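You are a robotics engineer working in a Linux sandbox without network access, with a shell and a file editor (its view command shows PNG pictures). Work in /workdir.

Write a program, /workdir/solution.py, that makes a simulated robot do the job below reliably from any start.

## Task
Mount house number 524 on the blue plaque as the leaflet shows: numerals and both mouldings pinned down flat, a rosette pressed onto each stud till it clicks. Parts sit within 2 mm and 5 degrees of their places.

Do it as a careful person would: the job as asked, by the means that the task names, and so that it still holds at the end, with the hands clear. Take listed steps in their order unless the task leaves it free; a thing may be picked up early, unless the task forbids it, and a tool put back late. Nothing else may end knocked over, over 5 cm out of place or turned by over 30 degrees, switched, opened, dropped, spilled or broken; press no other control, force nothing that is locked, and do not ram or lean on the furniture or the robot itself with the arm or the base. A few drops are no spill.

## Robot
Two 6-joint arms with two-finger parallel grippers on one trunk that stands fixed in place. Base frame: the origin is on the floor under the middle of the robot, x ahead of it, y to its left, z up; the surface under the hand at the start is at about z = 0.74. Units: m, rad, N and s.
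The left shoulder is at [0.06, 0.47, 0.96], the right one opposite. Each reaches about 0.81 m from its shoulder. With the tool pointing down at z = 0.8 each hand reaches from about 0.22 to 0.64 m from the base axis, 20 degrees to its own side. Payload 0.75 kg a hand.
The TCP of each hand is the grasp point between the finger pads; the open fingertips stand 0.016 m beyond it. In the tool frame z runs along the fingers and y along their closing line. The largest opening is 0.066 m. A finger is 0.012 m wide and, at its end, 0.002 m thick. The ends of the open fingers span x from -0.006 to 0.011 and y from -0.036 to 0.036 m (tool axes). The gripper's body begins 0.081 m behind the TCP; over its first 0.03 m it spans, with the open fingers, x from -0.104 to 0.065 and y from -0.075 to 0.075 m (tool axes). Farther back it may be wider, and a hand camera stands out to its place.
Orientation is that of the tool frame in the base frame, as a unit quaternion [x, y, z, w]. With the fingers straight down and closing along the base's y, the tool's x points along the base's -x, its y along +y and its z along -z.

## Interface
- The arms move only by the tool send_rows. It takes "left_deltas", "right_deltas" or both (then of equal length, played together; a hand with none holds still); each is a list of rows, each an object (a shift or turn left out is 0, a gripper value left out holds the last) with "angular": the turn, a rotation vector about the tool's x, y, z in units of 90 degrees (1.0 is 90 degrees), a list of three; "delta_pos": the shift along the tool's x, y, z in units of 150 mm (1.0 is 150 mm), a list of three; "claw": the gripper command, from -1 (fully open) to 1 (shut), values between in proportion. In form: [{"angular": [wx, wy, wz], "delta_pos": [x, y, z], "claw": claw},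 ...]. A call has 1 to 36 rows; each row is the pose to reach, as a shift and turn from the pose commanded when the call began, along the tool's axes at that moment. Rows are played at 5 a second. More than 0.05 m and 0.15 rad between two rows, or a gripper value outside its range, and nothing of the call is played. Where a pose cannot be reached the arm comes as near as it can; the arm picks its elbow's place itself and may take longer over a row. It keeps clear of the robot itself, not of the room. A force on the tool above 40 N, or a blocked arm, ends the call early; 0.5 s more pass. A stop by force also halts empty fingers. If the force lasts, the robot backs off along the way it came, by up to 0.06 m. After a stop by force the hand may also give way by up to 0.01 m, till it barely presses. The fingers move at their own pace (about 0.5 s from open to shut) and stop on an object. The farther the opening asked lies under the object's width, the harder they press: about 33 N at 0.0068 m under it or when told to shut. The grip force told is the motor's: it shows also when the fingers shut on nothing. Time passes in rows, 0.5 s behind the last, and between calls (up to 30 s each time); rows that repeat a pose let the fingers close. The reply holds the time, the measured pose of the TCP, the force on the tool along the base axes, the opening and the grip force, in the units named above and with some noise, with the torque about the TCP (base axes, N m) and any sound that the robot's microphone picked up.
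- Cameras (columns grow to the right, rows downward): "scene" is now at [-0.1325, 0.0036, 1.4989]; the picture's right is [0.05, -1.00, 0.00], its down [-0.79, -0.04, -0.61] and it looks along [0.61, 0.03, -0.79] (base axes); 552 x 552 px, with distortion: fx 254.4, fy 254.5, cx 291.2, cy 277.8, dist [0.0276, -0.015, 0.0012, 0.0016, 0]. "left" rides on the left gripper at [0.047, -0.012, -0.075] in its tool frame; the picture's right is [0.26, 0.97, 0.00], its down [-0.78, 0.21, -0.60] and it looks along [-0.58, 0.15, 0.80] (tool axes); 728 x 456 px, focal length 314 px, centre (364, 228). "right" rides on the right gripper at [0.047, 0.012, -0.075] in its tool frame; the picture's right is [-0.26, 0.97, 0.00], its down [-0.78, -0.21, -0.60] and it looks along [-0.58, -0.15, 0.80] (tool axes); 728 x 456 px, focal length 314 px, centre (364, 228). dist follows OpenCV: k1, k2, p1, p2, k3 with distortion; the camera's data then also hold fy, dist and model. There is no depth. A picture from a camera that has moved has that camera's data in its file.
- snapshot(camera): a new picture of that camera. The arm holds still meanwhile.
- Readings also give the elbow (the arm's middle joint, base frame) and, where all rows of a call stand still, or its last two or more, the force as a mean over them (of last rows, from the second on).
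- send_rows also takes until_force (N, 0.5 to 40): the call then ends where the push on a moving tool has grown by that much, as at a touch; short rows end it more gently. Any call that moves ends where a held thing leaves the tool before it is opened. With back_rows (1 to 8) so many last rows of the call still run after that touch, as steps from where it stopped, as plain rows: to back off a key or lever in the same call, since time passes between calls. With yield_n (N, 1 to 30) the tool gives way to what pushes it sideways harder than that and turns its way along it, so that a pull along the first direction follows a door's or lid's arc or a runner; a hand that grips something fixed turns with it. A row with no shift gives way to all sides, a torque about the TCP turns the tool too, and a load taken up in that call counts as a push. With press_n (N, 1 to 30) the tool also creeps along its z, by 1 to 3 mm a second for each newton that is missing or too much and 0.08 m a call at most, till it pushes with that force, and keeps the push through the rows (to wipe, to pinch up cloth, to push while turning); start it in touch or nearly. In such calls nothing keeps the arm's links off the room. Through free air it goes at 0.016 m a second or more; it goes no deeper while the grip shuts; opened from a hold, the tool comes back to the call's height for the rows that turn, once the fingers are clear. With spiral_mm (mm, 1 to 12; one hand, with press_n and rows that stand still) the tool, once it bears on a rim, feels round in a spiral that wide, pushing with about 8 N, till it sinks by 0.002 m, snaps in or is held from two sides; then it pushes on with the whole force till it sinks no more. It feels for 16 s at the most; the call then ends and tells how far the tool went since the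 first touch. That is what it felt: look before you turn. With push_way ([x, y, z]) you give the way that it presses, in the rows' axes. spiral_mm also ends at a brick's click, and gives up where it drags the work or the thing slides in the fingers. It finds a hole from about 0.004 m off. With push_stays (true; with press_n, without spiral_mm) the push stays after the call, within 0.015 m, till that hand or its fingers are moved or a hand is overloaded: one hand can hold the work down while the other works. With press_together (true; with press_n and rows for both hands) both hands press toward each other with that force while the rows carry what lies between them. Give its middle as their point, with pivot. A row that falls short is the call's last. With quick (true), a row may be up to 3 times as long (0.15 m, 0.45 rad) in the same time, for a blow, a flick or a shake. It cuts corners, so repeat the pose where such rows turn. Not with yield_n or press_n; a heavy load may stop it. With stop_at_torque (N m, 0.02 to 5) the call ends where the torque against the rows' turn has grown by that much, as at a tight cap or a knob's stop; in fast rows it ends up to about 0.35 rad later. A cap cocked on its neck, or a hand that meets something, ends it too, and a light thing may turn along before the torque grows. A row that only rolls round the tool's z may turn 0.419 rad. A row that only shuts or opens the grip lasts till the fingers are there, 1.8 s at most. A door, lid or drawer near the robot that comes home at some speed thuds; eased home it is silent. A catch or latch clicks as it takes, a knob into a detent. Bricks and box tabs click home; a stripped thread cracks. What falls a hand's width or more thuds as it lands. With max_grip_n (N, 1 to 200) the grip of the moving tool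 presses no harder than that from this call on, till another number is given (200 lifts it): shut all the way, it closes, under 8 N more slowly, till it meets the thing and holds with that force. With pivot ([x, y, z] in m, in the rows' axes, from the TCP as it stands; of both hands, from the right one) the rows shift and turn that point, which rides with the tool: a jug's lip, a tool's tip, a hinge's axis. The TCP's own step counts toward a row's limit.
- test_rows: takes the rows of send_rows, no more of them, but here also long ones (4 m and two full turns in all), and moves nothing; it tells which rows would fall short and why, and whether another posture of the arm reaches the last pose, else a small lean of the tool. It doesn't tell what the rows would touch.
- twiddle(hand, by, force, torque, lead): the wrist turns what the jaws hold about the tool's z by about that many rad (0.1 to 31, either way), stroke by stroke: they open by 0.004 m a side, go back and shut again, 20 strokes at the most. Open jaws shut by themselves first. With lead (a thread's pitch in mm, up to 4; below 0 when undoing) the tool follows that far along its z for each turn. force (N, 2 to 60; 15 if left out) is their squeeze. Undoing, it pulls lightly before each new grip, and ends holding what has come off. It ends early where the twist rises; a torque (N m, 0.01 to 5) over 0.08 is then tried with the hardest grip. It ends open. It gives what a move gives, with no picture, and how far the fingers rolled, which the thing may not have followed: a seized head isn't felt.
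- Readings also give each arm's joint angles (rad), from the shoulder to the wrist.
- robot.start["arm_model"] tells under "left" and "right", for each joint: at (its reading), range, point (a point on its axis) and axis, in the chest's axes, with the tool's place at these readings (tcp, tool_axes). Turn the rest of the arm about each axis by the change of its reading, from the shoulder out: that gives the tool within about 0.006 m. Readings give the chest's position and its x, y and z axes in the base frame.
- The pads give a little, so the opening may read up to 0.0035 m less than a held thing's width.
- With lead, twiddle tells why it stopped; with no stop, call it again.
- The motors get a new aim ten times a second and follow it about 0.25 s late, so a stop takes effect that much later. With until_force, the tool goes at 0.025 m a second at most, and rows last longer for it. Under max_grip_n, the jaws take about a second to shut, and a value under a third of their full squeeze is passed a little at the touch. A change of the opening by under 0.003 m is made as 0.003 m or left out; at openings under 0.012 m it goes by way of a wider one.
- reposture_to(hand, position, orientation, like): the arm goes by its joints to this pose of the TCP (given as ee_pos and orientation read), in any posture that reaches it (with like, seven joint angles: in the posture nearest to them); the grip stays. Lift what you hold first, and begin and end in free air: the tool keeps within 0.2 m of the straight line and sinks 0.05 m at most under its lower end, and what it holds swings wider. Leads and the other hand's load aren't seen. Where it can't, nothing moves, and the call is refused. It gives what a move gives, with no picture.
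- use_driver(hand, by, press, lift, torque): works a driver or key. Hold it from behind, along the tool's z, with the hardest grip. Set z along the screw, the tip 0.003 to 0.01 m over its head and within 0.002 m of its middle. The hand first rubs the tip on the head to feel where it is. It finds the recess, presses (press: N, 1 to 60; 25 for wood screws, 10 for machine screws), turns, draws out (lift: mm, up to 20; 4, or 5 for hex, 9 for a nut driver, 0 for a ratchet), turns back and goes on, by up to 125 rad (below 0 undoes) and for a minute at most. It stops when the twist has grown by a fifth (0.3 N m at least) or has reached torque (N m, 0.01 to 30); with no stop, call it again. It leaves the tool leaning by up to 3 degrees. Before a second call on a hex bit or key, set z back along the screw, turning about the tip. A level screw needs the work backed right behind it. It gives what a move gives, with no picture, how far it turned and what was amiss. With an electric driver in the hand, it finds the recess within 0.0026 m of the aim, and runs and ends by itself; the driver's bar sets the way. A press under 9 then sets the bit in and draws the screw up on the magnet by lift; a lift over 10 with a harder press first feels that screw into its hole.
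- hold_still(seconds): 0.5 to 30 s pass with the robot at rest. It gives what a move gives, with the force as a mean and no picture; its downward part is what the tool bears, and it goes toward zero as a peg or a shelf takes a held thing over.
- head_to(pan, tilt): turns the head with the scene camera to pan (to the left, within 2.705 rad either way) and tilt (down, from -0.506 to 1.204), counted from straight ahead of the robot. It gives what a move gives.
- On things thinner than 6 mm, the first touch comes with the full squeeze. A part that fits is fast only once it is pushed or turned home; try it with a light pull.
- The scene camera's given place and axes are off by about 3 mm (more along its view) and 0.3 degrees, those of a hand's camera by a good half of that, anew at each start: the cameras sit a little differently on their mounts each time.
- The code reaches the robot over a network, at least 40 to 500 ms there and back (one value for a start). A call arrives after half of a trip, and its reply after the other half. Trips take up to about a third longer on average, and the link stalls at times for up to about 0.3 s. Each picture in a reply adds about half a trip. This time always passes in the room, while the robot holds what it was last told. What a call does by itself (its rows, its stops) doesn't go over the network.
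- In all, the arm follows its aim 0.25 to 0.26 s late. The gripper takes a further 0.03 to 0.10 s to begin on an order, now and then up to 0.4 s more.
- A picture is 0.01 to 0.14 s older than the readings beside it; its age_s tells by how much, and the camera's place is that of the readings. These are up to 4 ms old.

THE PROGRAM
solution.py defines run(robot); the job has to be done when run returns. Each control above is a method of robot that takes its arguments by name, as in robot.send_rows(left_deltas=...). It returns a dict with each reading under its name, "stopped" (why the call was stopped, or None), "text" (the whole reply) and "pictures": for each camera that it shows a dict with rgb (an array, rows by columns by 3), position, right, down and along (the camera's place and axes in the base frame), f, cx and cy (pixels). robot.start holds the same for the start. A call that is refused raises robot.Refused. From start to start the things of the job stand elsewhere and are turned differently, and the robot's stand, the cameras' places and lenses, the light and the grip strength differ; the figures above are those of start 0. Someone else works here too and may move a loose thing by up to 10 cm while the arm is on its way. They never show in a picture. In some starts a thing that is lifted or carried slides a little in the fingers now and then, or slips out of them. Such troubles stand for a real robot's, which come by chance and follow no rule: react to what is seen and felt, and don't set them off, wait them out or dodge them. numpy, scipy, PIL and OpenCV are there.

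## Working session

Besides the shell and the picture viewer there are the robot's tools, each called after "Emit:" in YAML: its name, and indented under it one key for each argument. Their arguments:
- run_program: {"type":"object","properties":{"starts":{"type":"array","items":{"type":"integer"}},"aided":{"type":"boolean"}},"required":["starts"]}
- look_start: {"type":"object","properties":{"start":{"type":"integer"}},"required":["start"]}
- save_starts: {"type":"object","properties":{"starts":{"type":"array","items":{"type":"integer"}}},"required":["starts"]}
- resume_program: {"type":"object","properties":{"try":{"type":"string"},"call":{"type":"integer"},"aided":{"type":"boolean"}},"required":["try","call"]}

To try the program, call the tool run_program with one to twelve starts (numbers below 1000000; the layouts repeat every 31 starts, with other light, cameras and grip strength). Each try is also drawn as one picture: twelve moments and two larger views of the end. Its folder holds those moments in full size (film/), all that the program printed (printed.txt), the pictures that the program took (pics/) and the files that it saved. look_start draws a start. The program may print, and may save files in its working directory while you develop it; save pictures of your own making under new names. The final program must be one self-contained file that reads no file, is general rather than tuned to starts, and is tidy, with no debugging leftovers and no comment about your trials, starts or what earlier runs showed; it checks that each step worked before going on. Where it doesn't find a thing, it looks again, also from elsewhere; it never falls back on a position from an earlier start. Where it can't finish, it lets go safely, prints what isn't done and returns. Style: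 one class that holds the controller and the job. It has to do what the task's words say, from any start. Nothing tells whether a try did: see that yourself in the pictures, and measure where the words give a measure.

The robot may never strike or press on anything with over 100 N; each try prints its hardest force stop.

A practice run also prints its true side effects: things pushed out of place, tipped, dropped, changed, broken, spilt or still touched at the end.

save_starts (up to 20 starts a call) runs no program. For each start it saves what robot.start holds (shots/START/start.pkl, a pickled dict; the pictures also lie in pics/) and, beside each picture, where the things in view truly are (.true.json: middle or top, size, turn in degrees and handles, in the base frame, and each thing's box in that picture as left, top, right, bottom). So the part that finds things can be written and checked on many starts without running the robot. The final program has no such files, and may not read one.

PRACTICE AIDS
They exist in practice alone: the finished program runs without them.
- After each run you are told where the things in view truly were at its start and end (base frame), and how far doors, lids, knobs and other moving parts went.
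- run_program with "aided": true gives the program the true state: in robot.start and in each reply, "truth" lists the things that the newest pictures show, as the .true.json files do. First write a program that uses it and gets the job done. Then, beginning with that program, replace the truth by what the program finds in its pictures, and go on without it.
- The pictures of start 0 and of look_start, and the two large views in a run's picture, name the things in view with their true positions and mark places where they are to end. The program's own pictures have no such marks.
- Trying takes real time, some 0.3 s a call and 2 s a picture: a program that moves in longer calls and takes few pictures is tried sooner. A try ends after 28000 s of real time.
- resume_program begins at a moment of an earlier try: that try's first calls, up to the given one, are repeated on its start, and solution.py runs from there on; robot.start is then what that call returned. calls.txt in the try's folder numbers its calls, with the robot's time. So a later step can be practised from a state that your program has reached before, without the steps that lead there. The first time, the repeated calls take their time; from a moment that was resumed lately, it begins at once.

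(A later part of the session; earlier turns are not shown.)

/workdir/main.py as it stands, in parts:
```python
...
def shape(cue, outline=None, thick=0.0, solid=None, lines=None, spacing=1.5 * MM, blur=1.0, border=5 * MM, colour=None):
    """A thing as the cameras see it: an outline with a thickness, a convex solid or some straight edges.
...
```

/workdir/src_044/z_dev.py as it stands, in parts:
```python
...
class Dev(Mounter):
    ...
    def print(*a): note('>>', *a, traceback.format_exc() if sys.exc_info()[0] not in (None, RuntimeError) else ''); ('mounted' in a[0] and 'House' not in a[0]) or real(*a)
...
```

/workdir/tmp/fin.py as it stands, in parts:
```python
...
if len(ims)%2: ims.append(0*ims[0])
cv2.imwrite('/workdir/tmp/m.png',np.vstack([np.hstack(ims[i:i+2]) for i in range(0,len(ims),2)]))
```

```bash
cd /workdir && cat src/c_see.py; cat src/z_dev.py; cat mk.sh; cat tmp/ed.py
```

```text
    # ------------------------------------------------------------------ pictures

    @staticmethod
    def told_camera(picture):
        axes = np.array([picture["right"], picture["down"], picture["along"]]).T
        return pose(picture["position"], Rotation.from_matrix(axes).as_matrix())

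    def look(self, camera):
        return self.make_view(camera, self.robot.snapshot(camera=camera)["pictures"][camera])

    def make_view(self, camera, picture):
        """An undistorted picture with its camera's pose and a mask of what the fingers leave free."""
        rgb, f, centre = picture["rgb"], picture["f"], np.array([picture["cx"], picture["cy"]])
        if picture.get("dist") is not None:
            lens = np.array([[f, 0, centre[0]], [0, picture.get("fy", f), centre[1]], [0, 0, 1]])
            ideal = np.array([[f, 0, centre[0]], [0, f, centre[1]], [0, 0, 1]])
            rgb = cv2.undistort(rgb, lens, np.array(picture["dist"], float), None, ideal)
        arm = self.arms.get(camera)
        view = SimpleNamespace(rgb=rgb.astype(np.float32), f=f, centre=centre, camera=self.told_camera(picture), arm=arm,
                               free=np.pad(np.ones(np.subtract(rgb.shape[:2], 6), np.uint8), 3))
        if arm:
            view.q = self.joints(arm)
            view.camera = self.true_tool(arm, view.q) @ arm.mount
            view = self.without_fingers(view, self.gap(arm))
        return view

    def without(self, view, *bodies):
        """The view with convex bodies masked out, each given as its pose in the camera's frame and its points."""
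        free = view.free.copy()
        for seen, points in bodies:
            points = points[carry(seen, points)[:, 2] > 0.01]
            if len(points):
                hull = cv2.convexHull(self.project(view, seen, points).round().astype(np.int32))
                cv2.fillConvexPoly(free, hull, 0)
                cv2.polylines(free, [hull], True, 0, 7)
        return SimpleNamespace(**{**vars(view), "free": free})

    def without_fingers(self, view, gap):
        return self.without(view, *[(inverse(view.arm.mount), (piece + [0, gap / 2, 0]) * [1, side, 1])
                                    for side in (1, -1) for piece in (BLADE, KNUCKLE)])

    def without_load(self, view):
        load = view.arm.load
        return self.without(view, (inverse(view.arm.mount) @ load.held, load.part.body)) if load else view

    @staticmethod
    def project(view, seen, points):
        local = carry(seen, points)
        return local[..., :2] / np.maximum(local[..., 2:], 1e-3) * view.f + view.centre

    @staticmethod
    def sample(image, pixels):
        pixels = np.clip(pixels, -9, 9999).astype(np.float32)
        return cv2.remap(image, pixels[..., 0], pixels[..., 1], cv2.INTER_LINEAR)

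    def top_view(self, view, seen, half, step):
        """The picture resampled on the plane z = 0 of a frame, its mask, and the place of each sample."""
        xs, ys = (np.arange(-n, n + 1) * step for n in np.round(np.array(half) / step))
        places = np.stack(np.broadcast_arrays(xs[None], ys[:, None], 0.0), -1)
        pixels = self.project(view, seen, places)
        return self.sample(view.rgb, pixels), self.sample(view.free, pixels) > 0, places

    def blank_view(self, arm):
        """What the hand's camera will have free, with the fingers open or round their load."""
        view = self.make_view(arm.hand, arm.first_picture)
        view.free[12:-12, 12:-12] = 1
        view.free = cv2.erode(view.free, np.ones((19, 19), np.uint8))
        return self.without_load(self.without_fingers(view, self.gap(arm) if arm.load else FULL_OPEN))

    def clarity(self, view, cameras, points):
        """How well each of some points on the table would show from each of some camera poses, from 0 to 1."""
        rays = points - cameras[:, None, :3, 3]
        distance = np.linalg.norm(rays, axis=2)
        visible = self.sample(view.free, self.project(view, inverse(cameras), points)) > 0
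        return visible * np.clip(-rays[..., 2] / distance * 3 - 1.1, 0, 1) * np.minimum(0.25 / distance, 1) ** 2

    def vantage(self, arm, points, worth, height, yaws=np.arange(0, 360, 45) * DEG):
        """An easy tool pose, with the fingertips so high above the table, that shows most of what is worth seeing."""
        x, y, yaw = (grid.ravel() for grid in np.meshgrid(np.arange(0.27, 0.66, 0.04), np.arange(-0.66, 0.67, 0.04), yaws))
        tools = np.vstack([flat(x, y, TABLE + height, yaw) @ pointing((0, 0, 0), 0, lean) for lean in (0, 0.3)])
        strain = self.strain(arm, tools)
        tools, strain = tools[strain < 2], strain[strain < 2]
        shown = self.clarity(self.blank_view(arm), tools @ arm.mount, points) @ worth
        turning = np.abs(wrap(heading(tools) - heading(self.true_tool(arm))))
        for best in np.argsort(-shown * (1 - 0.08 * strain - 0.03 * turning)):
            if self.posture(arm, tools[best]) is not None:
                return tools[best]
        raise RuntimeError("no place to look from")

    # ------------------------------------------------------------------ fitting shapes to pictures

    def silhouette(self, view, seen, shape):
        """Points on the edges by which a shape shows against its background, their pixels and outward normals."""
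        eye, outward, inward = inverse(seen)[:3, 3], -1, -shape.thick
        if shape.solid is not None:
            solid = shape.solid[carry(seen, shape.solid)[:, 2] > 0.01]
            solid = solid if len(solid) > 2 else shape.solid
            order = cv2.convexHull(self.project(view, seen, solid).astype(np.float32), returnPoints=False)[:, 0]
            start, end, outward = solid[order], solid[np.roll(order, -1)], 1
        elif shape.lines is not None:
            start, end = shape.lines[:, 0], shape.lines[:, 1]
        else:
            start = at_height(shape.outline, 0)
            if eye[2] < -THICK:
                start, outward, inward = at_height(shape.outline, -THICK), 1, shape.thick
            end = np.roll(start, -1, 0)
        counts = np.maximum(np.round(np.linalg.norm(end - start, axis=1) / shape.spacing), 1).astype(int)
        edge = np.repeat(np.arange(len(start)), counts)
        share = np.concatenate([(np.arange(n) + 0.5) / n for n in counts])
        points, along = start[edge] + (end - start)[edge] * share[:, None], unit(end - start)[edge]
        if shape.thick:
            facing = ((eye - points)[:, :2] * along[:, [1, 0]] * [1, -1]).sum(1) > 0
            foot = points + [0, 0, inward]
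            polygon, clear = (shape.outline / MM).astype(np.float32), facing.copy()
            for rise in (0.3, 0.65, 1.0):
                ray = (foot + (eye - foot) * rise * inward / (foot[0, 2] - eye[2])) / MM
                clear &= [cv2.pointPolygonTest(polygon, (x, y), False) < 0 for x, y, _ in ray]
            points, along = np.where(facing[:, None], foot, points)[clear | ~facing], along[clear | ~facing]
        pixels = self.project(view, seen, points)
        tangent = unit(self.project(view, seen, points + 1e-4 * along) - pixels)
        return points, pixels, outward * tangent[:, [1, 0]] * [1, -1]

    def find_edges(self, view, seen, shape, reach):
        """A shape's visible edge points, the pixels where the picture has those edges, their normals, and how plain they are."""
        points, pixels, normals = self.silhouette(view, seen, shape)
        visible = np.all([self.sample(view.free, (pixels + k * normals)[None])[0] > 0 for k in (-2, 2)], axis=0)
        points, pixels, normals = points[visible], pixels[visible], normals[visible]
        if not visible.any():
            return points, pixels, normals, np.zeros(0)
        steps = np.arange(-reach - 3, reach + 3.1, 0.5)
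        line = pixels[:, None] + steps[:, None] * normals[:, None]
        across = (normals[:, [1, 0]] * [1, -1])[:, None]
        profile = sum(self.sample(view.rgb, line + k * across) for k in (-1, 0, 1)) / 3
        slope = np.linalg.norm(ndimage.gaussian_filter1d(profile, 1.6, axis=1, order=1), axis=2)
        level = shape.cue(ndimage.gaussian_filter1d(profile, 1.2, axis=1))
        free = self.sample(view.free, line) > 0
        drop = (level[:, 2:-10] - level[:, 10:-2]) * free[:, 2:-10] * free[:, 10:-2]
        before, peak, after = slope[:, 5:-7], slope[:, 6:-6], slope[:, 7:-5]
        score = np.clip(drop, 0, 0.8) * (peak >= before) * (peak > after) * np.sqrt(peak)
        best = np.arange(len(pixels)), (score * np.exp(-(steps[6:-6] / reach) ** 2)).argmax(1)
        curve = np.minimum(before[best] + after[best] - 2 * peak[best], -1e-6)
        offset = steps[6:-6][best[1]] + np.clip(0.25 * (before[best] - after[best]) / curve, -0.5, 0.5)
        plain = np.clip((drop[best] - 0.08) / 0.25, 0, 1) * (score[best] > 0)
        return points, pixels + offset[:, None] * normals, normals, plain

    @staticmethod
    def pixel_slopes(view, seen, points):
        """How the pixels of points move with a small shift and turn of their frame."""
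        local = carry(seen, points)
        lens = np.zeros((len(points), 2, 3))
        lens[:, 0, 0] = lens[:, 1, 1] = 1
        lens[:, :, 2] = -local[:, :2] / local[:, 2:]
        shift = (lens * (view.f / local[:, 2, None, None])) @ seen[:3, :3]
        return np.concatenate([shift, np.cross(points[:, None], shift)], axis=2)

    def fit(self, pieces, guess, spread, reaches, marks=None, start=None):
        """Refines a thing's pose in the camera's frame on the edges of its pieces (view, shape, pose on the thing).

        A seventh unknown lets all edges swell a little, as light and blur make them do. The result tells what share
        of the edge points agree, and how many of them face each of the thing's four sides.
        """
        view, seen, swell = pieces[0][0], guess if start is None else start, 0.0
        stiffness = np.pad(np.linalg.inv(spread), (0, 1))
        for reach in reaches:
            edges = []
            for masked, outline, place in pieces:
                points, found, normals, plain = self.find_edges(masked, seen @ place, outline, reach)
                edges.append((carry(place, points), found, normals, plain, np.full(len(points), outline.blur)))
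            points, found, normals, plain, blur = (np.concatenate(column) for column in zip(*edges))
            for _ in range(4):
                misses = ((found - self.project(view, seen, points)) * normals).sum(1) - swell
                facing = (self.pixel_slopes(view, seen, points) * normals[:, :, None]).sum(1)
                miss, slopes = np.r_[misses, -swell], np.c_[np.pad(facing, ((0, 1), (0, 0))), np.ones(len(misses) + 1)]
                weight = np.r_[plain / (1 + (misses / (0.3 * reach)) ** 2) ** 2 / blur ** 2, 1 / 0.25 ** 2]
                if marks is not None:
                    off = marks[1] - self.project(view, seen, marks[0])
                    trust = 1 / (1 + (off ** 2).sum(1) / (0.5 * reach) ** 2) ** 2 / 0.25 ** 2
                    slopes = np.vstack([slopes, np.pad(self.pixel_slopes(view, seen, marks[0]).reshape(-1, 6), ((0, 0), (0, 1)))])
                    miss, weight = np.r_[miss, off.ravel()], np.r_[weight, np.repeat(trust, 2)]
                info = (slopes.T * weight) @ slopes
                pull = (slopes.T * weight) @ miss - stiffness[:, :6] @ twist(inverse(guess) @ seen)
                step = np.linalg.solve(info + stiffness, pull)
                seen, swell = nudged(seen, step[:6]), swell + step[6]
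        agree = (np.abs(misses) < 1.0) & (plain > 0.2)
        sides = (unit(facing[agree, :2]) @ np.array([(1, -1, 0, 0), (0, 0, 1, -1)]) > 0.6).sum(0)
        return SimpleNamespace(seen=seen, frame=view.camera @ seen, count=int(agree.sum()), shown=len(agree), sides=sides,
                               support=agree.sum() / max(len(agree), 1),
                               info=info[:6, :6] - np.outer(info[6, :6], info[6, :6]) / info[6, 6])

    def search(self, view, frame, half, shape, step, yaws, count=1):
        """The best matches of a shape's outline in the plane z = 0 of a frame: (score, pose), best first."""
        rgb, free, places = self.top_view(view, inverse(view.camera) @ frame, half, step)
        level = shape.colour(rgb) * free
        radius = int(np.linalg.norm(shape.outline, axis=1).max() / step + shape.border / step + 2)
        size = [fft.next_fast_len(n + 2 * radius, True) for n in free.shape]
        spectra = [fft.rfft2(layer.astype(np.float32), size) for layer in (free, level, level ** 2)]
        best, best_yaw = np.full(free.shape, -1.0), np.zeros(free.shape)
        for yaw in yaws:
            corners = carry(flat(0, 0, 0, yaw), at_height(shape.outline, 0))[:, :2]
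            body = np.zeros((2 * radius + 1,) * 2, np.uint8)
            cv2.fillPoly(body, [np.round((radius - corners / step) * 16).astype(np.int32)], 1, shift=4)
            window = cv2.distanceTransform(1 - body, cv2.DIST_L2, 3) <= shape.border / step
            kernels = [fft.rfft2(layer.astype(np.float32), size) for layer in (window, body)]
            area, total, squares, inner, product = (
                fft.irfft2(spectra[i] * kernels[k], size)[radius:radius + free.shape[0], radius:radius + free.shape[1]]
                for i, k in ((0, 0), (1, 0), (2, 0), (0, 1), (1, 1)))
            area = np.maximum(area, 1)
            scatter = np.maximum(squares - total ** 2 / area, 0) + 0.05 ** 2 * area
            score = (product - total * inner / area) / np.sqrt(scatter * np.maximum(inner - inner ** 2 / area, 1))
            score *= np.clip(1.6 * area / window.sum(), 0, 1) * (0.85 + 0.15 * inner / body.sum())
            best_yaw[score > best] = yaw
            best = np.maximum(best, score)
        matches = []
        for _ in range(count):
            peak = np.unravel_index(best.argmax(), best.shape)
            match = flat(*places[peak], best_yaw[peak])
            matches.append((best[peak], frame @ match))
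            apart = np.abs(carry(inverse(match), places)[..., :2])
            best[np.all(apart < np.abs(shape.outline).max(0) * 0.6 + 8 * MM, axis=2)] = -1
        return matches

    def calibrate_mount(self, arm):
        """Finds how the camera sits on the hand from the edges of the fingers in its picture."""
        view = self.make_view(arm.hand, arm.first_picture)
        view.free[3:-3, 3:-3] = 1
        edges = BLADE_EDGES + [0, self.gap(arm) / 2, 0]
        fingers = shape(darkness, lines=np.r_[edges, edges[:, ::-1] * [1, -1, 1]], spacing=2 * MM)
        found = self.fit([(view, fingers, np.eye(4))], inverse(arm.told_mount), doubt(1.5, 0.12, arm.told_mount),
                         (18, 12, 8, 5, 3, 2, 2))
        if found.support > 0.6:
            arm.mount = inverse(found.seen)

    # ------------------------------------------------------------------ tracking the plaque

    def plaque(self, state=None):
        x, y, yaw = (self.state if state is None else state)[20:]
        return flat(x, y, FACE, yaw)

    def reset_plaque(self, frame, shift, turn):
< truncated lines 240-302 >
...     return best[1:]

    def measure_plaque(self, view):
        """Fits the plaque, by its rings, rim, studs and mounted numerals, to a hand's picture; None if that is not sure."""
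        guess, slopes = self.expected_plaque(view, self.state)
        wobble = doubt(0.5, 0.15, inverse(view.arm.mount @ guess))
        spread = slopes @ self.spread @ slopes.T + wobble
        mounted = [step for step in self.steps if step.done]
        view = self.without_load(view)
        bare = self.without(view, *[(guess @ step.seat, step.part.body) for step in mounted])
        start, marks = self.match_rings(bare, self.uncovered(RINGS), guess, spread)
        pieces = ([(bare, PLAQUE, np.eye(4))] + [(bare, STUD, pose(stud)) for stud in self.uncovered(STUDS)]
                  + [(view, step.part.shape, step.seat) for step in mounted if step.part.shape.solid is None])
        rings = len(marks[0])
        found = self.fit(pieces, guess, spread, (4, 3, 2) if rings > 2 else (16, 11, 7, 5, 3, 2, 2), marks, start)
        found.guess, found.spread, found.wobble = guess, spread, wobble
        found.evidence = found.count + 20 * rings
        lengthwise = rings > 0 or found.sides[:2].sum() >= 6
        sure = rings >= 5 or (found.evidence >= 50 and found.support >= (0.4 if rings > 2 else 0.6) and lengthwise)
        return found if sure else None

    def learn_from(self, view, found):
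        """Brings the arm's errors and the plaque's pose into line with a measurement (an iterated Kalman step)."""
        info = np.linalg.solve(np.eye(6) + found.info @ found.wobble, found.info)
        stiffness = np.linalg.inv(found.spread)
        held_back = np.linalg.pinv(found.info + 1e-3 * stiffness) @ stiffness @ twist(inverse(found.guess) @ found.seen)
        state = self.state
        for _ in range(3):
            middle, slopes = self.expected_plaque(view, state)
            gain = self.spread @ slopes.T @ np.linalg.solve(np.eye(6) + info @ slopes @ self.spread @ slopes.T, info)
            state = self.state + gain @ (twist(inverse(middle) @ found.seen) + held_back + slopes @ (state - self.state))
        self.state = state
        self.spread = self.spread - gain @ slopes @ self.spread
        self.spread = (self.spread + self.spread.T) / 2
        self.spread[view.arm.slot, view.arm.slot] += np.diag([0.5e-3] * 6 + [0] * 4) ** 2
        self.loosen_plaque(1 * MM, 0.25 * DEG)
        view.camera = self.true_tool(view.arm, view.q) @ view.arm.mount

    def sight_plaque(self, view):
        found = self.measure_plaque(view)
        if found:
            self.learn_from(view, found)
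        return found is not None

    def settle_on_plaque(self, view, frame):
        """Measures the plaque from a rough pose, trying it both ways round."""
        before, tries = (self.state.copy(), self.spread.copy()), []
        for turn in (0, np.pi):
            self.reset_plaque(frame @ flat(0, 0, 0, turn), 7 * MM, 3 * DEG)
            found = self.measure_plaque(view)
            tries.append((found.evidence if found else 0, turn, found))
        worse, (evidence, turn, found) = sorted(tries, key=lambda entry: entry[0])
        if evidence < worse[0] + 25:
            self.state, self.spread = before
            return False
        self.reset_plaque(frame @ flat(0, 0, 0, turn), 7 * MM, 3 * DEG)
        self.learn_from(view, found)
        return True

    def survey(self):
        """Finds the trays and, roughly, the plaque with the head's camera; returns the plaque's pose."""
        for arm in self.arms.values():
            self.park(arm)
        for pan in (None, 0.0, 0.4, -0.4):
            if pan is not None:
                self.now = self.robot.head_to(pan=pan, tilt=0.9)
            view = self.look("scene")
            score, frame = self.search(view, pose((0.45, 0, FACE)), (0.3, 0.55), PLAQUE, 5 * MM, np.arange(0, 180, 4) * DEG)[0]
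            if score > 0.45:
                break
        else:
            raise RuntimeError("the plaque is not to be seen")
        for hand, tray in TRAYS.items():
            middle = pose((0.52, 0.75 * self.arms[hand].shoulder[1], TABLE + 0.012))
            self.trays[hand] = self.search(view, middle, (0.3, 0.3), tray, 5 * MM, np.arange(0, 180, 5) * DEG)[0][1]
        spread = doubt((10, 10, 0.1), (0.01, 0.01, 6))
        return self.fit([(view, PLAQUE, np.eye(4))], inverse(view.camera) @ frame, spread, (4, 3, 2)).frame

    def view_plaque(self, arm, rough, height, yaws=np.arange(0, 360, 45) * DEG):
        points = carry(rough, np.vstack([RINGS, RINGS, STUDS, at_height(BOARD, 0)]))
        self.travel(arm, self.vantage(arm, points, np.ones(len(points)), height, yaws))
        view = self.look(arm.hand)
        if arm.load:
            self.check_load(view)
        return view

    def guess_plaque(self, view, near):
        """The plaque's rough pose in a view, from a mounted numeral or else from its outline; None if neither shows."""
        middle = pose(near[:3, 3])
        for step in [step for step in self.steps if step.done and step.part.shape.solid is None]:
            plane = raised(middle, step.seat[2, 3])
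            frame = self.search(view, plane, (0.25, 0.25), step.part.shape, 2.5 * MM, np.arange(0, 360, 6) * DEG)[0][1]
            found = self.refine(view, step.part, frame, doubt((4, 4, 3), (1, 1, 4)))
            if found.support > 0.7 and found.count > 80:
                return found.frame @ inverse(step.seat)
        score, frame = self.search(view, middle, (0.3, 0.3), PLAQUE, 4 * MM, np.arange(0, 180, 3) * DEG)[0]
        return frame if score > 0.45 else None

    def find_plaque(self, arm, rough=None):
        """Looks for the plaque where it should be, then round about, then with the head, till it is measured."""
        for attempt, height in enumerate((0.11, 0.15, 0.13, 0.09, 0.17, 0.12)):
            if attempt in (2, 4):
                rough = self.survey()
            near = self.plaque() if rough is None else rough
            view = self.view_plaque(arm, near, height)
            if rough is None and self.sight_plaque(view):
                return
            guess = self.guess_plaque(self.without_load(view), near)
            rough = rough if guess is None else guess
            if rough is not None and self.settle_on_plaque(view, rough):
                return
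        raise RuntimeError("the plaque could not be measured")

    def calibrate(self, arm, rough=None):
        """Learns an arm's errors from several views of the plaque, once."""
        if arm.calibrated:
            return
        self.find_plaque(arm, rough)
        first = heading(self.true_tool(arm) @ FINGERS_DOWN)
        for height, turn in ((0.08, 60), (0.15, -50), (0.07, 0)):
            yaws = first + (turn + np.array([-15, 0, 15])) * DEG
            self.sight_plaque(self.view_plaque(arm, self.plaque(), height, yaws))
        arm.calibrated = True


# ---- development harness
import pickle, traceback, sys, time
np.set_printoptions(suppress=True, linewidth=220, legacy='1.25')
class Proxy:
    def __init__(s, robot):
        s.r = robot; s.start = robot.start; s.Refused = robot.Refused; s.log = [('start', {}, s.strip(robot.start), None)]; s.m = None; s.truth = robot.start.get('truth')
    def strip(s, r):
        r = dict(r)
        if r.get('pictures'): r['pictures'] = {c: {k: v for k, v in p.items() if k != 'rgb'} for c, p in r['pictures'].items()}
        return r
    def __getattr__(s, name):
        def call(**kw):
            m = s.m
            st = m and dict(state=m.state.copy(), spread=m.spread.copy(), done=[x.done for x in m.steps], trays=dict(m.trays), step=getattr(m, 'cur', None),
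                            arms={h: dict(command=a.command.copy(), play=a.play.copy(), bias=a.bias.copy(), load=a.load and {k: v for k, v in vars(a.load).items() if k != 'part'}) for h, a in m.arms.items()})
            r = getattr(s.r, name)(**kw)
            if r.get('truth'): s.truth = r['truth']
            s.log.append((name, kw, s.strip(r), st))
            ex = [l for l in r.get('text', '').split('\n') if l.startswith(('heard', 'stopped'))]
            if ex: note('!!', ex)
            return r
        return call
LOG = []; P = None
def note(*a): LOG.append(f'{len(P.log) - 1:4d} ' + ' '.join(str(x) for x in a))
def mm(T): return np.r_[twist(T)[:3] / MM, twist(T)[3:] / DEG].round(1)
def brief(f): return f and f'sup {f.support:.2f} n {f.count} sides {f.sides} {mm(f.frame)}'
class Dev(Mounter):
    def mount(m, step):
        m.cur = [x is step for x in m.steps].index(True); note('=====', step.name, 't', m.now['t']); return super().mount(step)
    def survey(m):
        f = super().survey(); note('survey', mm(f)[[0, 1, 5]], {h: mm(t)[[0, 1, 5]] for h, t in m.trays.items()}); return f
    def measure_plaque(m, v):
        f = super().measure_plaque(v); note('  plaque', v.arm.hand[0], f and f'rings {(f.evidence - f.count) // 20} sup {f.support:.2f} n {f.count} d {mm(inverse(f.guess) @ f.seen)} at {mm(f.frame)[[0, 1, 5]]}'); return f
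    def spot(m, *a):
        f = super().spot(*a); note('  spot', brief(f)); return f
    def refine(m, view, part, frame, spread, *a):
        f = super().refine(view, part, frame, spread, *a)
        if sys._getframe(1).f_code.co_name in ('pick', 'judge', 'hand_over'): note('  refine', sys._getframe(1).f_code.co_name, brief(f), 'd', mm(inverse(frame) @ f.frame))
        if sys._getframe(2).f_code.co_name == 'hand_over': note('  offered', f'{f.support:.2f}', f.count, 'd', mm(inverse(m.true_tool(m.partner(view.arm)) @ m.partner(view.arm).load.held) @ f.frame))
        m.lastfit = f; m.fits = getattr(m, "fits", [])[-40:] + [f]; return f
    def recognise(m, *a, **k):
        m.fits = []; f = super().recognise(*a, **k)
        if sys._getframe(1).f_code.co_name != 'spot': note('  recognise', brief(f), 'tilt', round(np.arccos(f.frame[2, 2]) / DEG), [(round(np.arccos(x.frame[2, 2]) / DEG), round(x.support, 2), round(x.rank, 2)) for x in m.fits if hasattr(x, 'rank')])
        return f
    def drag(m, arm, stud, shift):
        note('drag', arm.hand, stud[:2], shift[:2].round(3), 'expect', mm(m.dragged(m.plaque()[None], stud[None], shift[None])[0])[[0, 1, 5]]); super().drag(arm, stud, shift)
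    def choose_grip(m, arm, step, lying):
        i = super().choose_grip(arm, step, lying); g = step.part.grips[i]; note('grip', arm.hand, i, 'placer', step.arm.hand, 'lean', round(np.arccos(-g[2, 2]) / DEG), 'tilt', round(np.arccos(lying[2, 2]) / DEG), 'strain', m.strain(arm, lying @ g).round(2), m.placing_strain(step, m.plaque()[None], g[None]).min().round(2)); return i
    def take_hold(m, arm, part, frame, i):
        m.g = part.grips[i]; note('  hold', arm.hand, 'err', mm(pose(-TIP) @ inverse(frame @ m.g) @ m.true_tool(arm) @ pose(TIP)))
        try: super().take_hold(arm, part, frame, i)
        finally: note('  gap', m.gap(arm), 'F', m.now[arm.hand + '_contact_force'])
    def plan_handover(m, giver, step):
        o, i = super().plan_handover(giver, step); note('handover', giver.hand, 'offer', mm(o), 'grip', i, 'q', m.posture(giver, o @ inverse(giver.load.held)).round(2), m.posture(step.arm, o @ step.part.grips[i]).round(2)); return o, i
    def glide(m, arm, goal, *a, **k):
        super().glide(arm, goal, *a, **k); note('    glide', arm.hand[0], 'err', mm(pose(-TIP) @ inverse(goal) @ m.true_tool(arm) @ pose(TIP)), 'F', m.now[arm.hand + '_contact_force'])
    def check_load(m, v):
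        m.fits = []; super().check_load(v); l = v.arm.load; f = next((f for f in m.fits if np.allclose(v.arm.mount @ f.seen, l.held)), None); note('  load', f and f'sup {f.support:.2f} {f.sides}', mm(pose(-TIP) @ l.held @ m.g @ pose(TIP)), 'gap', m.gap(v.arm))
    def creep(m, arm, goal, learn=True):
        super().creep(arm, goal, learn); T = m.true_tool(arm)
        if arm.load and getattr(m, 'seat', None) is not None: note('    creep aim', mm(inverse(m.plaque() @ m.seat) @ goal @ arm.load.held)[:3], 'at', mm(inverse(m.plaque() @ m.seat) @ T @ arm.load.held), 'F', m.push(arm))
        else: note('    creep err', ((carry(T, TIP) - carry(goal, TIP)) / MM).round(1), 'F', m.push(arm))
    def engage(m, arm, seat):
        m.seat = seat
        try: super().engage(arm, seat)
        finally: m.seat = None
    def wiggle(m, arm, seat, *a):
        super().wiggle(arm, seat, *a); note('    wiggle at', mm(inverse(m.plaque() @ seat) @ m.true_tool(arm) @ arm.load.held), 'F', m.push(arm))
    def press(m, *a):
        note('press'); super().press(*a)
    def follow(m, arm, path, **k):
        super().follow(arm, path, **k)
        if k.get('force', 0) and len(path) == 1: note('    bear', k['force'], 'F', m.now[arm.hand + '_contact_force'], 'at', mm(inverse(m.plaque() @ m.steps[m.cur].seat) @ m.true_tool(arm) @ (arm.load.held if arm.load else pose(TIP)))[:3])
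    def measure_standing(m, v):
        super().measure_standing(v); note('  standing', f'sup {m.lastfit.support:.2f} {m.lastfit.sides}', mm(pose(-TIP) @ v.arm.load.held @ m.g @ pose(TIP)))
    def review(m): note('===== review t', m.now['t']); super().review()
    def sink_to(m, arm, goal):
        e = lambda: ((carry(m.true_tool(arm), TIP) - carry(goal, TIP)) / MM).round(1); a = e(); super().sink_to(arm, goal); note('    sink', a, e())
    def get_in_step(m, arm): note('in step', arm.hand, arm.in_step); super().get_in_step(arm)
    def put_down(m, *a): note('put down'); super().put_down(*a)
    def recover(m, step): note('recover'); super().recover(step)
def run(robot):
    global P, print
    P = Proxy(robot); m = globals().get('Ex', Dev)(P); P.m = m; real = print
    def print(*a): note('>>', *a, traceback.format_exc() if sys.exc_info()[0] not in (None, RuntimeError) else ''); ('mounted' in a[0] and 'House' not in a[0]) or real(*a)
    try: m.work()
    except Exception: real(traceback.format_exc()); note(traceback.format_exc())
    open('notes.txt', 'w').write('\n'.join(LOG) + '\n'); pickle.dump(P.log, open('log.pkl', 'wb'))
#!/bin/bash
# mk.sh [final | extra files]
cd /workdir; cat src/a_head.py src/b_arm.py src/c_see.py src/d_job.py > main.py
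if [ "$1" = final ]; then cp main.py solution.py; else cat main.py src/z_dev.py "$@" > solution.py; fi
python3 -c "import ast;ast.parse(open('solution.py').read())"; python3 -m pyflakes main.py 2>/dev/null
def sub(f,a,b,n=1):
    f='/workdir/src/'+{'a':'a_head','b':'b_arm','c':'c_see','d':'d_job','z':'z_dev'}[f]+'.py'
    s=open(f).read(); assert s.count(a)>=1,(f,a); assert n==0 or s.count(a)==n,(f,a,s.count(a)); open(f,'w').write(s.replace(a,b))
def func(f,name,new):
    """replace a method (or add new text in its place)"""
    import re
    f='/workdir/src/'+{'a':'a_head','b':'b_arm','c':'c_see','d':'d_job','z':'z_dev'}[f]+'.py'
    s=open(f).read(); m=re.search(r'(    @staticmethod\n)?    def '+name+r'\(.*?(?=\n    (def |@|# ---)|\n\ndef |\Z)',s,re.S); assert m,name
    open(f,'w').write(s[:m.start()]+(new.strip('\n')+'\n' if new.strip() else '')+s[m.end()+(0 if new.strip() else 1):])
```

```bash
cd /workdir && ls runs/045_start88; cat runs/045_start88/printed.txt; tail -60 runs/045_start88/calls.txt; sed -n 225,232p src/d_job.py
```

```text
calls.txt
film
film.png
pics
printed.txt
solution.py
numeral 5: mounted
numeral 2: mounted
numeral 4: mounted
lower moulding: the part did not find its place; trying again
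lower moulding: the part did not find its place; trying again
lower moulding: mounted
upper moulding: mounted
lower left rosette: mounted
upper left rosette: mounted
lower right rosette: mounted
upper right rosette: mounted
House number 524 is mounted.
475 920.9 s snapshot
476 923.8 s send_rows
477 925.7 s send_rows
478 926.1 s snapshot
479 927.9 s send_rows
480 929.2 s send_rows
481 930.4 s send_rows
482 932.1 s send_rows
483 934.9 s send_rows
484 940.3 s send_rows
485 940.6 s snapshot
486 942.9 s send_rows
487 945.9 s send_rows
488 948.0 s send_rows
489 949.4 s send_rows
490 950.8 s send_rows
491 951.9 s send_rows
492 954.5 s send_rows
493 956.7 s send_rows
494 957.0 s snapshot
495 961.1 s send_rows
496 961.4 s snapshot
497 963.6 s send_rows
498 966.0 s send_rows
499 966.2 s snapshot
500 967.5 s send_rows
501 969.7 s send_rows
502 970.0 s snapshot
503 972.7 s send_rows
504 974.4 s send_rows
505 977.4 s send_rows
506 977.8 s snapshot
507 981.1 s send_rows
508 982.6 s send_rows
509 982.8 s snapshot
510 986.0 s send_rows
511 987.9 s send_rows
512 988.2 s snapshot
513 990.2 s send_rows
514 991.7 s send_rows
515 993.1 s send_rows
516 994.3 s send_rows
517 995.9 s send_rows
518 998.7 s send_rows
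519 1000.3 s send_rows
520 1000.6 s snapshot
521 1002.8 s send_rows
522 1005.9 s send_rows
523 1008.1 s send_rows
524 1009.5 s send_rows
525 1010.9 s send_rows
526 1012.0 s send_rows
527 1014.6 s send_rows
528 1016.8 s send_rows
529 1017.1 s snapshot
530 1019.1 s send_rows
531 1019.4 s snapshot
532 1021.4 s send_rows
533 1022.6 s send_rows
534 1028.1 s send_rows
        best = max(finds, key=lambda found: found.rank, default=None)
        if fallen or not is_solid:
            return best
        slack = 0.4 if part is MOULDING else 0.25
        rivals = [found for found in finds if min(found.support - 1.1, found.rank - best.rank) > -slack]
        return max(rivals, key=lambda found: self.distance(view.arm, found.frame), default=best)

    def locate(self, step):
```

```bash
cd /workdir && cat runs/045_start88/calls.txt | awk '{printf "%s:%s ", $1, ($4=="snapshot"?"S":($4=="send_rows"?"r":$4))} END{print ""}'; ls runs/045_start88/pics | grep png | tr '\n' ' '; echo; cat runs/045_start88/pics/$(ls runs/045_start88/pics | grep json | tail -1)
```

```text
1:reposture_to 2:r 3:reposture_to 4:r 5:S 6:r 7:S 8:r 9:S 10:r 11:S 12:r 13:S 14:r 15:S 16:r 17:r 18:S 19:r 20:r 21:S 22:r 23:r 24:r 25:S 26:r 27:S 28:r 29:r 30:S 31:r 32:r 33:r 34:S 35:r 36:r 37:r 38:r 39:S 40:r 41:S 42:r 43:r 44:S 45:r 46:r 47:S 48:r 49:r 50:r 51:S 52:r 53:S 54:r 55:r 56:S 57:r 58:r 59:r 60:S 61:r 62:r 63:r 64:r 65:S 66:r 67:S 68:r 69:r 70:S 71:r 72:r 73:S 74:r 75:r 76:r 77:S 78:r 79:r 80:S 81:r 82:r 83:S 84:r 85:r 86:r 87:r 88:r 89:S 90:r 91:r 92:r 93:r 94:S 95:r 96:r 97:S 98:r 99:S 100:r 101:S 102:r 103:S 104:r 105:S 106:r 107:r 108:S 109:r 110:r 111:r 112:r 113:r 114:r 115:r 116:r 117:r 118:S 119:r 120:S 121:r 122:r 123:S 124:r 125:r 126:r 127:S 128:r 129:S 130:r 131:r 132:S 133:r 134:r 135:r 136:r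 137:S 138:r 139:S 140:r 141:r 142:S 143:r 144:r 145:r 146:r 147:S 148:r 149:S 150:r 151:r 152:S 153:r 154:r 155:r 156:r 157:S 158:r 159:S 160:r 161:r 162:S 163:r 164:r 165:r 166:r 167:S 168:r 169:S 170:r 171:r 172:S 173:r 174:r 175:r 176:r 177:S 178:r 179:S 180:r 181:r 182:S 183:r 184:r 185:r 186:r 187:S 188:r 189:S 190:r 191:r 192:S 193:r 194:r 195:r 196:r 197:S 198:r 199:S 200:r 201:r 202:S 203:r 204:r 205:r 206:r 207:S 208:r 209:S 210:r 211:r 212:S 213:r 214:r 215:r 216:r 217:S 218:r 219:S 220:r 221:r 222:r 223:S 224:r 225:r 226:S 227:r 228:r 229:r 230:r 231:S 232:r 233:S 234:r 235:r 236:S 237:r 238:r 239:r 240:r 241:S 242:r 243:S 244:r 245:r 246:S 247:r 248:r 249:r 250:r 251:S 252:r 253:S 254:r 255:r 256:S 257:r 258:r 259:r 260:r 261:S 262:r 263:S 264:r 265:r 266:S 267:r 268:r 269:r 270:r 271:S 272:r 273:S 274:r 275:r 276:S 277:r 278:r 279:r 280:r 281:S 282:r 283:S 284:r 285:r 286:S 287:r 288:r 289:r 290:r 291:S 292:r 293:S 294:r 295:r 296:S 297:r 298:r 299:r 300:r 301:S 302:r 303:S 304:r 305:r 306:S 307:r 308:r 309:r 310:r 311:S 312:r 313:S 314:r 315:r 316:r 317:r 318:r 319:r 320:r 321:r 322:r 323:r 324:S 325:r 326:S 327:r 328:S 329:r 330:S 331:r 332:r 333:S 334:r 335:r 336:S 337:r 338:r 339:S 340:r 341:r 342:r 343:S 344:r 345:S 346:r 347:r 348:S 349:r 350:r 351:r 352:S 353:r 354:r 355:r 356:r 357:S 358:r 359:S 360:r 361:S 362:r 363:r 364:S 365:r 366:r 367:r 368:S 369:r 370:S 371:r 372:r 373:S 374:r 375:r 376:r 377:S 378:r 379:r 380:r 381:r 382:S 383:r 384:S 385:reposture_to 386:r 387:r 388:S 389:r 390:r 391:S 392:r 393:r 394:r 395:r 396:S 397:r 398:S 399:r 400:r 401:S 402:r 403:r 404:r 405:S 406:r 407:r 408:S 409:r 410:r 411:r 412:r 413:r 414:r 415:r 416:S 417:r 418:r 419:r 420:r 421:r 422:r 423:r 424:r 425:r 426:S 427:r 428:S 429:r 430:r 431:S 432:r 433:r 434:S 435:r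 436:r 437:r 438:r 439:S 440:r 441:S 442:r 443:r 444:S 445:r 446:r 447:r 448:r 449:r 450:r 451:S 452:r 453:r 454:r 455:r 456:r 457:r 458:r 459:S 460:r 461:S 462:r 463:r 464:S 465:r 466:r 467:S 468:r 469:r 470:r 471:S 472:r 473:r 474:r 475:S 476:r 477:r 478:S 479:r 480:r 481:r 482:r 483:r 484:r 485:S 486:r 487:r 488:r 489:r 490:r 491:r 492:r 493:r 494:S 495:r 496:S 497:r 498:r 499:S 500:r 501:r 502:S 503:r 504:r 505:r 506:S 507:r 508:r 509:S 510:r 511:r 512:S 513:r 514:r 515:r 516:r 517:r 518:r 519:r 520:S 521:r 522:r 523:r 524:r 525:r 526:r 527:r 528:r 529:S 530:r 531:S 532:r 533:r 534:r 
000_left.png 000_right.png 000_scene.png 006_scene.png 008_left.png 011_left.png 014_left.png 016_left.png 019_left.png 023_left.png 026_left.png 031_left.png 034_left.png 038_left.png 043_left.png 049_left.png 052_left.png 055_left.png 059_left.png 064_left.png 067_left.png 071_left.png 075_left.png 082_left.png 085_left.png 088_left.png 092_left.png 097_left.png 101_left.png 104_left.png 112_left.png 118_left.png 122_right.png 124_right.png 126_right.png 129_right.png 131_right.png 135_right.png 147_right.png 149_right.png 152_right.png 157_right.png 159_right.png 163_right.png 168_right.png 171_right.png 174_right.png 180_right.png 182_right.png 185_right.png 191_right.png 193_right.png 196_right.png 202_right.png 204_right.png 207_right.png 213_right.png 215_right.png 218_right.png 224_right.png 226_right.png 229_right.png 235_right.png 237_right.png 240_right.png 245_right.png 248_right.png 251_right.png 256_right.png 258_right.png 263_right.png 266_right.png 271_right.png 273_right.png 277_right.png 282_right.png 284_right.png 287_right.png 293_right.png 295_right.png 298_right.png 304_right.png 306_right.png 309_right.png 314_right.png 316_right.png 320_right.png 325_right.png 327_right.png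 330_right.png 336_right.png 338_right.png 341_right.png 346_right.png 348_right.png 351_right.png 357_right.png 359_right.png 371_right.png 373_right.png 375_right.png 377_right.png 380_right.png 384_right.png 387_right.png 391_right.png 393_right.png 396_right.png 400_right.png 406_right.png 408_right.png 410_right.png 413_right.png 417_right.png 419_right.png 422_right.png 426_right.png 432_right.png 434_right.png 438_right.png 441_right.png 446_right.png 448_right.png 452_right.png 456_right.png 459_right.png 467_right.png 478_right.png 480_right.png 483_right.png 486_right.png 491_right.png 493_right.png 496_right.png 504_right.png 512_right.png 514_right.png 517_right.png 520_right.png 524_right.png 528_right.png 532_right.png 539_right.png 548_right.png 550_right.png 553_right.png 556_right.png 561_right.png 564_right.png 567_right.png 575_right.png 584_right.png 586_right.png 
{"position": [0.2665, -0.0112, 0.9535], "right": [0.2426, 0.9701, -0.0027], "down": [0.7818, -0.1939, 0.5927], "along": [0.5744, -0.1458, -0.8054], "f": 314.1, "cx": 364.0, "cy": 228.0, "age_s": 0.043}
```

View /workdir/runs/045_start88/film.png

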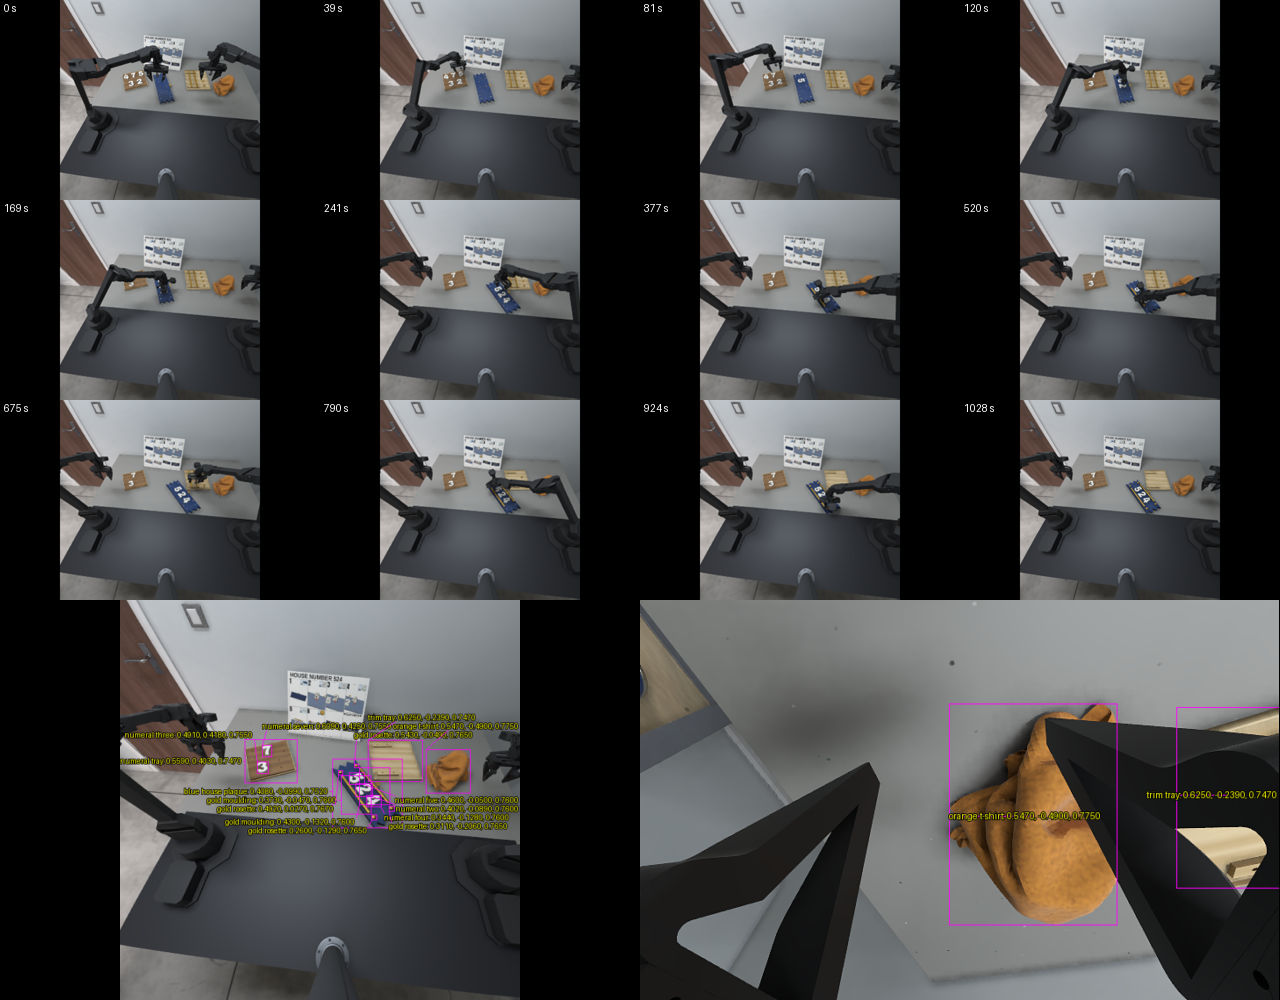

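```bash
cd /workdir && cat > tmp/snaps.py <<'E'
import sys, glob, os, cv2, numpy as np, json
run = sys.argv[1]; lo, hi = int(sys.argv[2]), int(sys.argv[3]); cols = int(sys.argv[4]) if len(sys.argv) > 4 else 3
calls = [l.split() for l in open(f'/workdir/runs/{run}/calls.txt')]
snaps = [int(c[0]) for c in calls if c[3] == 'snapshot']
pics = sorted(p for p in glob.glob(f'/workdir/runs/{run}/pics/*.png') if not os.path.basename(p).startswith('000'))
print(len(snaps), len(pics))
ims = []
for s, p in zip(snaps, pics):
    if lo <= s <= hi:
        im = cv2.imread(p); im = cv2.resize(im, (728, 456)); cv2.putText(im, f'{s} {os.path.basename(p)}', (5, 20), 0, 0.7, (0, 0, 255), 2); ims.append(im)
        print(s, os.path.basename(p), json.load(open(p[:-4] + '.json'))['position'] if os.path.exists(p[:-4] + '.json') else '')
while len(ims) % cols: ims.append(np.zeros_like(ims[0]))
m = np.vstack([np.hstack(ims[i:i + cols]) for i in range(0, len(ims), cols)])
s = min(1, 1900 / m.shape[1]); cv2.imwrite('/workdir/tmp/m.png', cv2.resize(m, None, fx=s, fy=s, interpolation=cv2.INTER_AREA))
E
python3 tmp/snaps.py 045_start88 396 445
```

```text
150 150
396 446_right.png [0.6295, -0.2676, 0.8517]
398 448_right.png [0.4079, -0.0147, 0.853]
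401 452_right.png [0.4109, -0.0174, 0.8143]
405 456_right.png [0.412, -0.0156, 0.8273]
408 459_right.png [0.4109, -0.0164, 0.815]
416 467_right.png [0.4304, -0.0277, 0.8792]
426 478_right.png [0.4313, -0.0917, 0.9024]
428 480_right.png [0.5043, -0.2738, 0.9922]
431 483_right.png [0.587, -0.274, 0.8477]
434 486_right.png [0.5855, -0.2733, 0.8339]
439 491_right.png [0.5843, -0.2719, 0.8753]
441 493_right.png [0.469, -0.0854, 0.8726]
444 496_right.png [0.4715, -0.0856, 0.8369]
```

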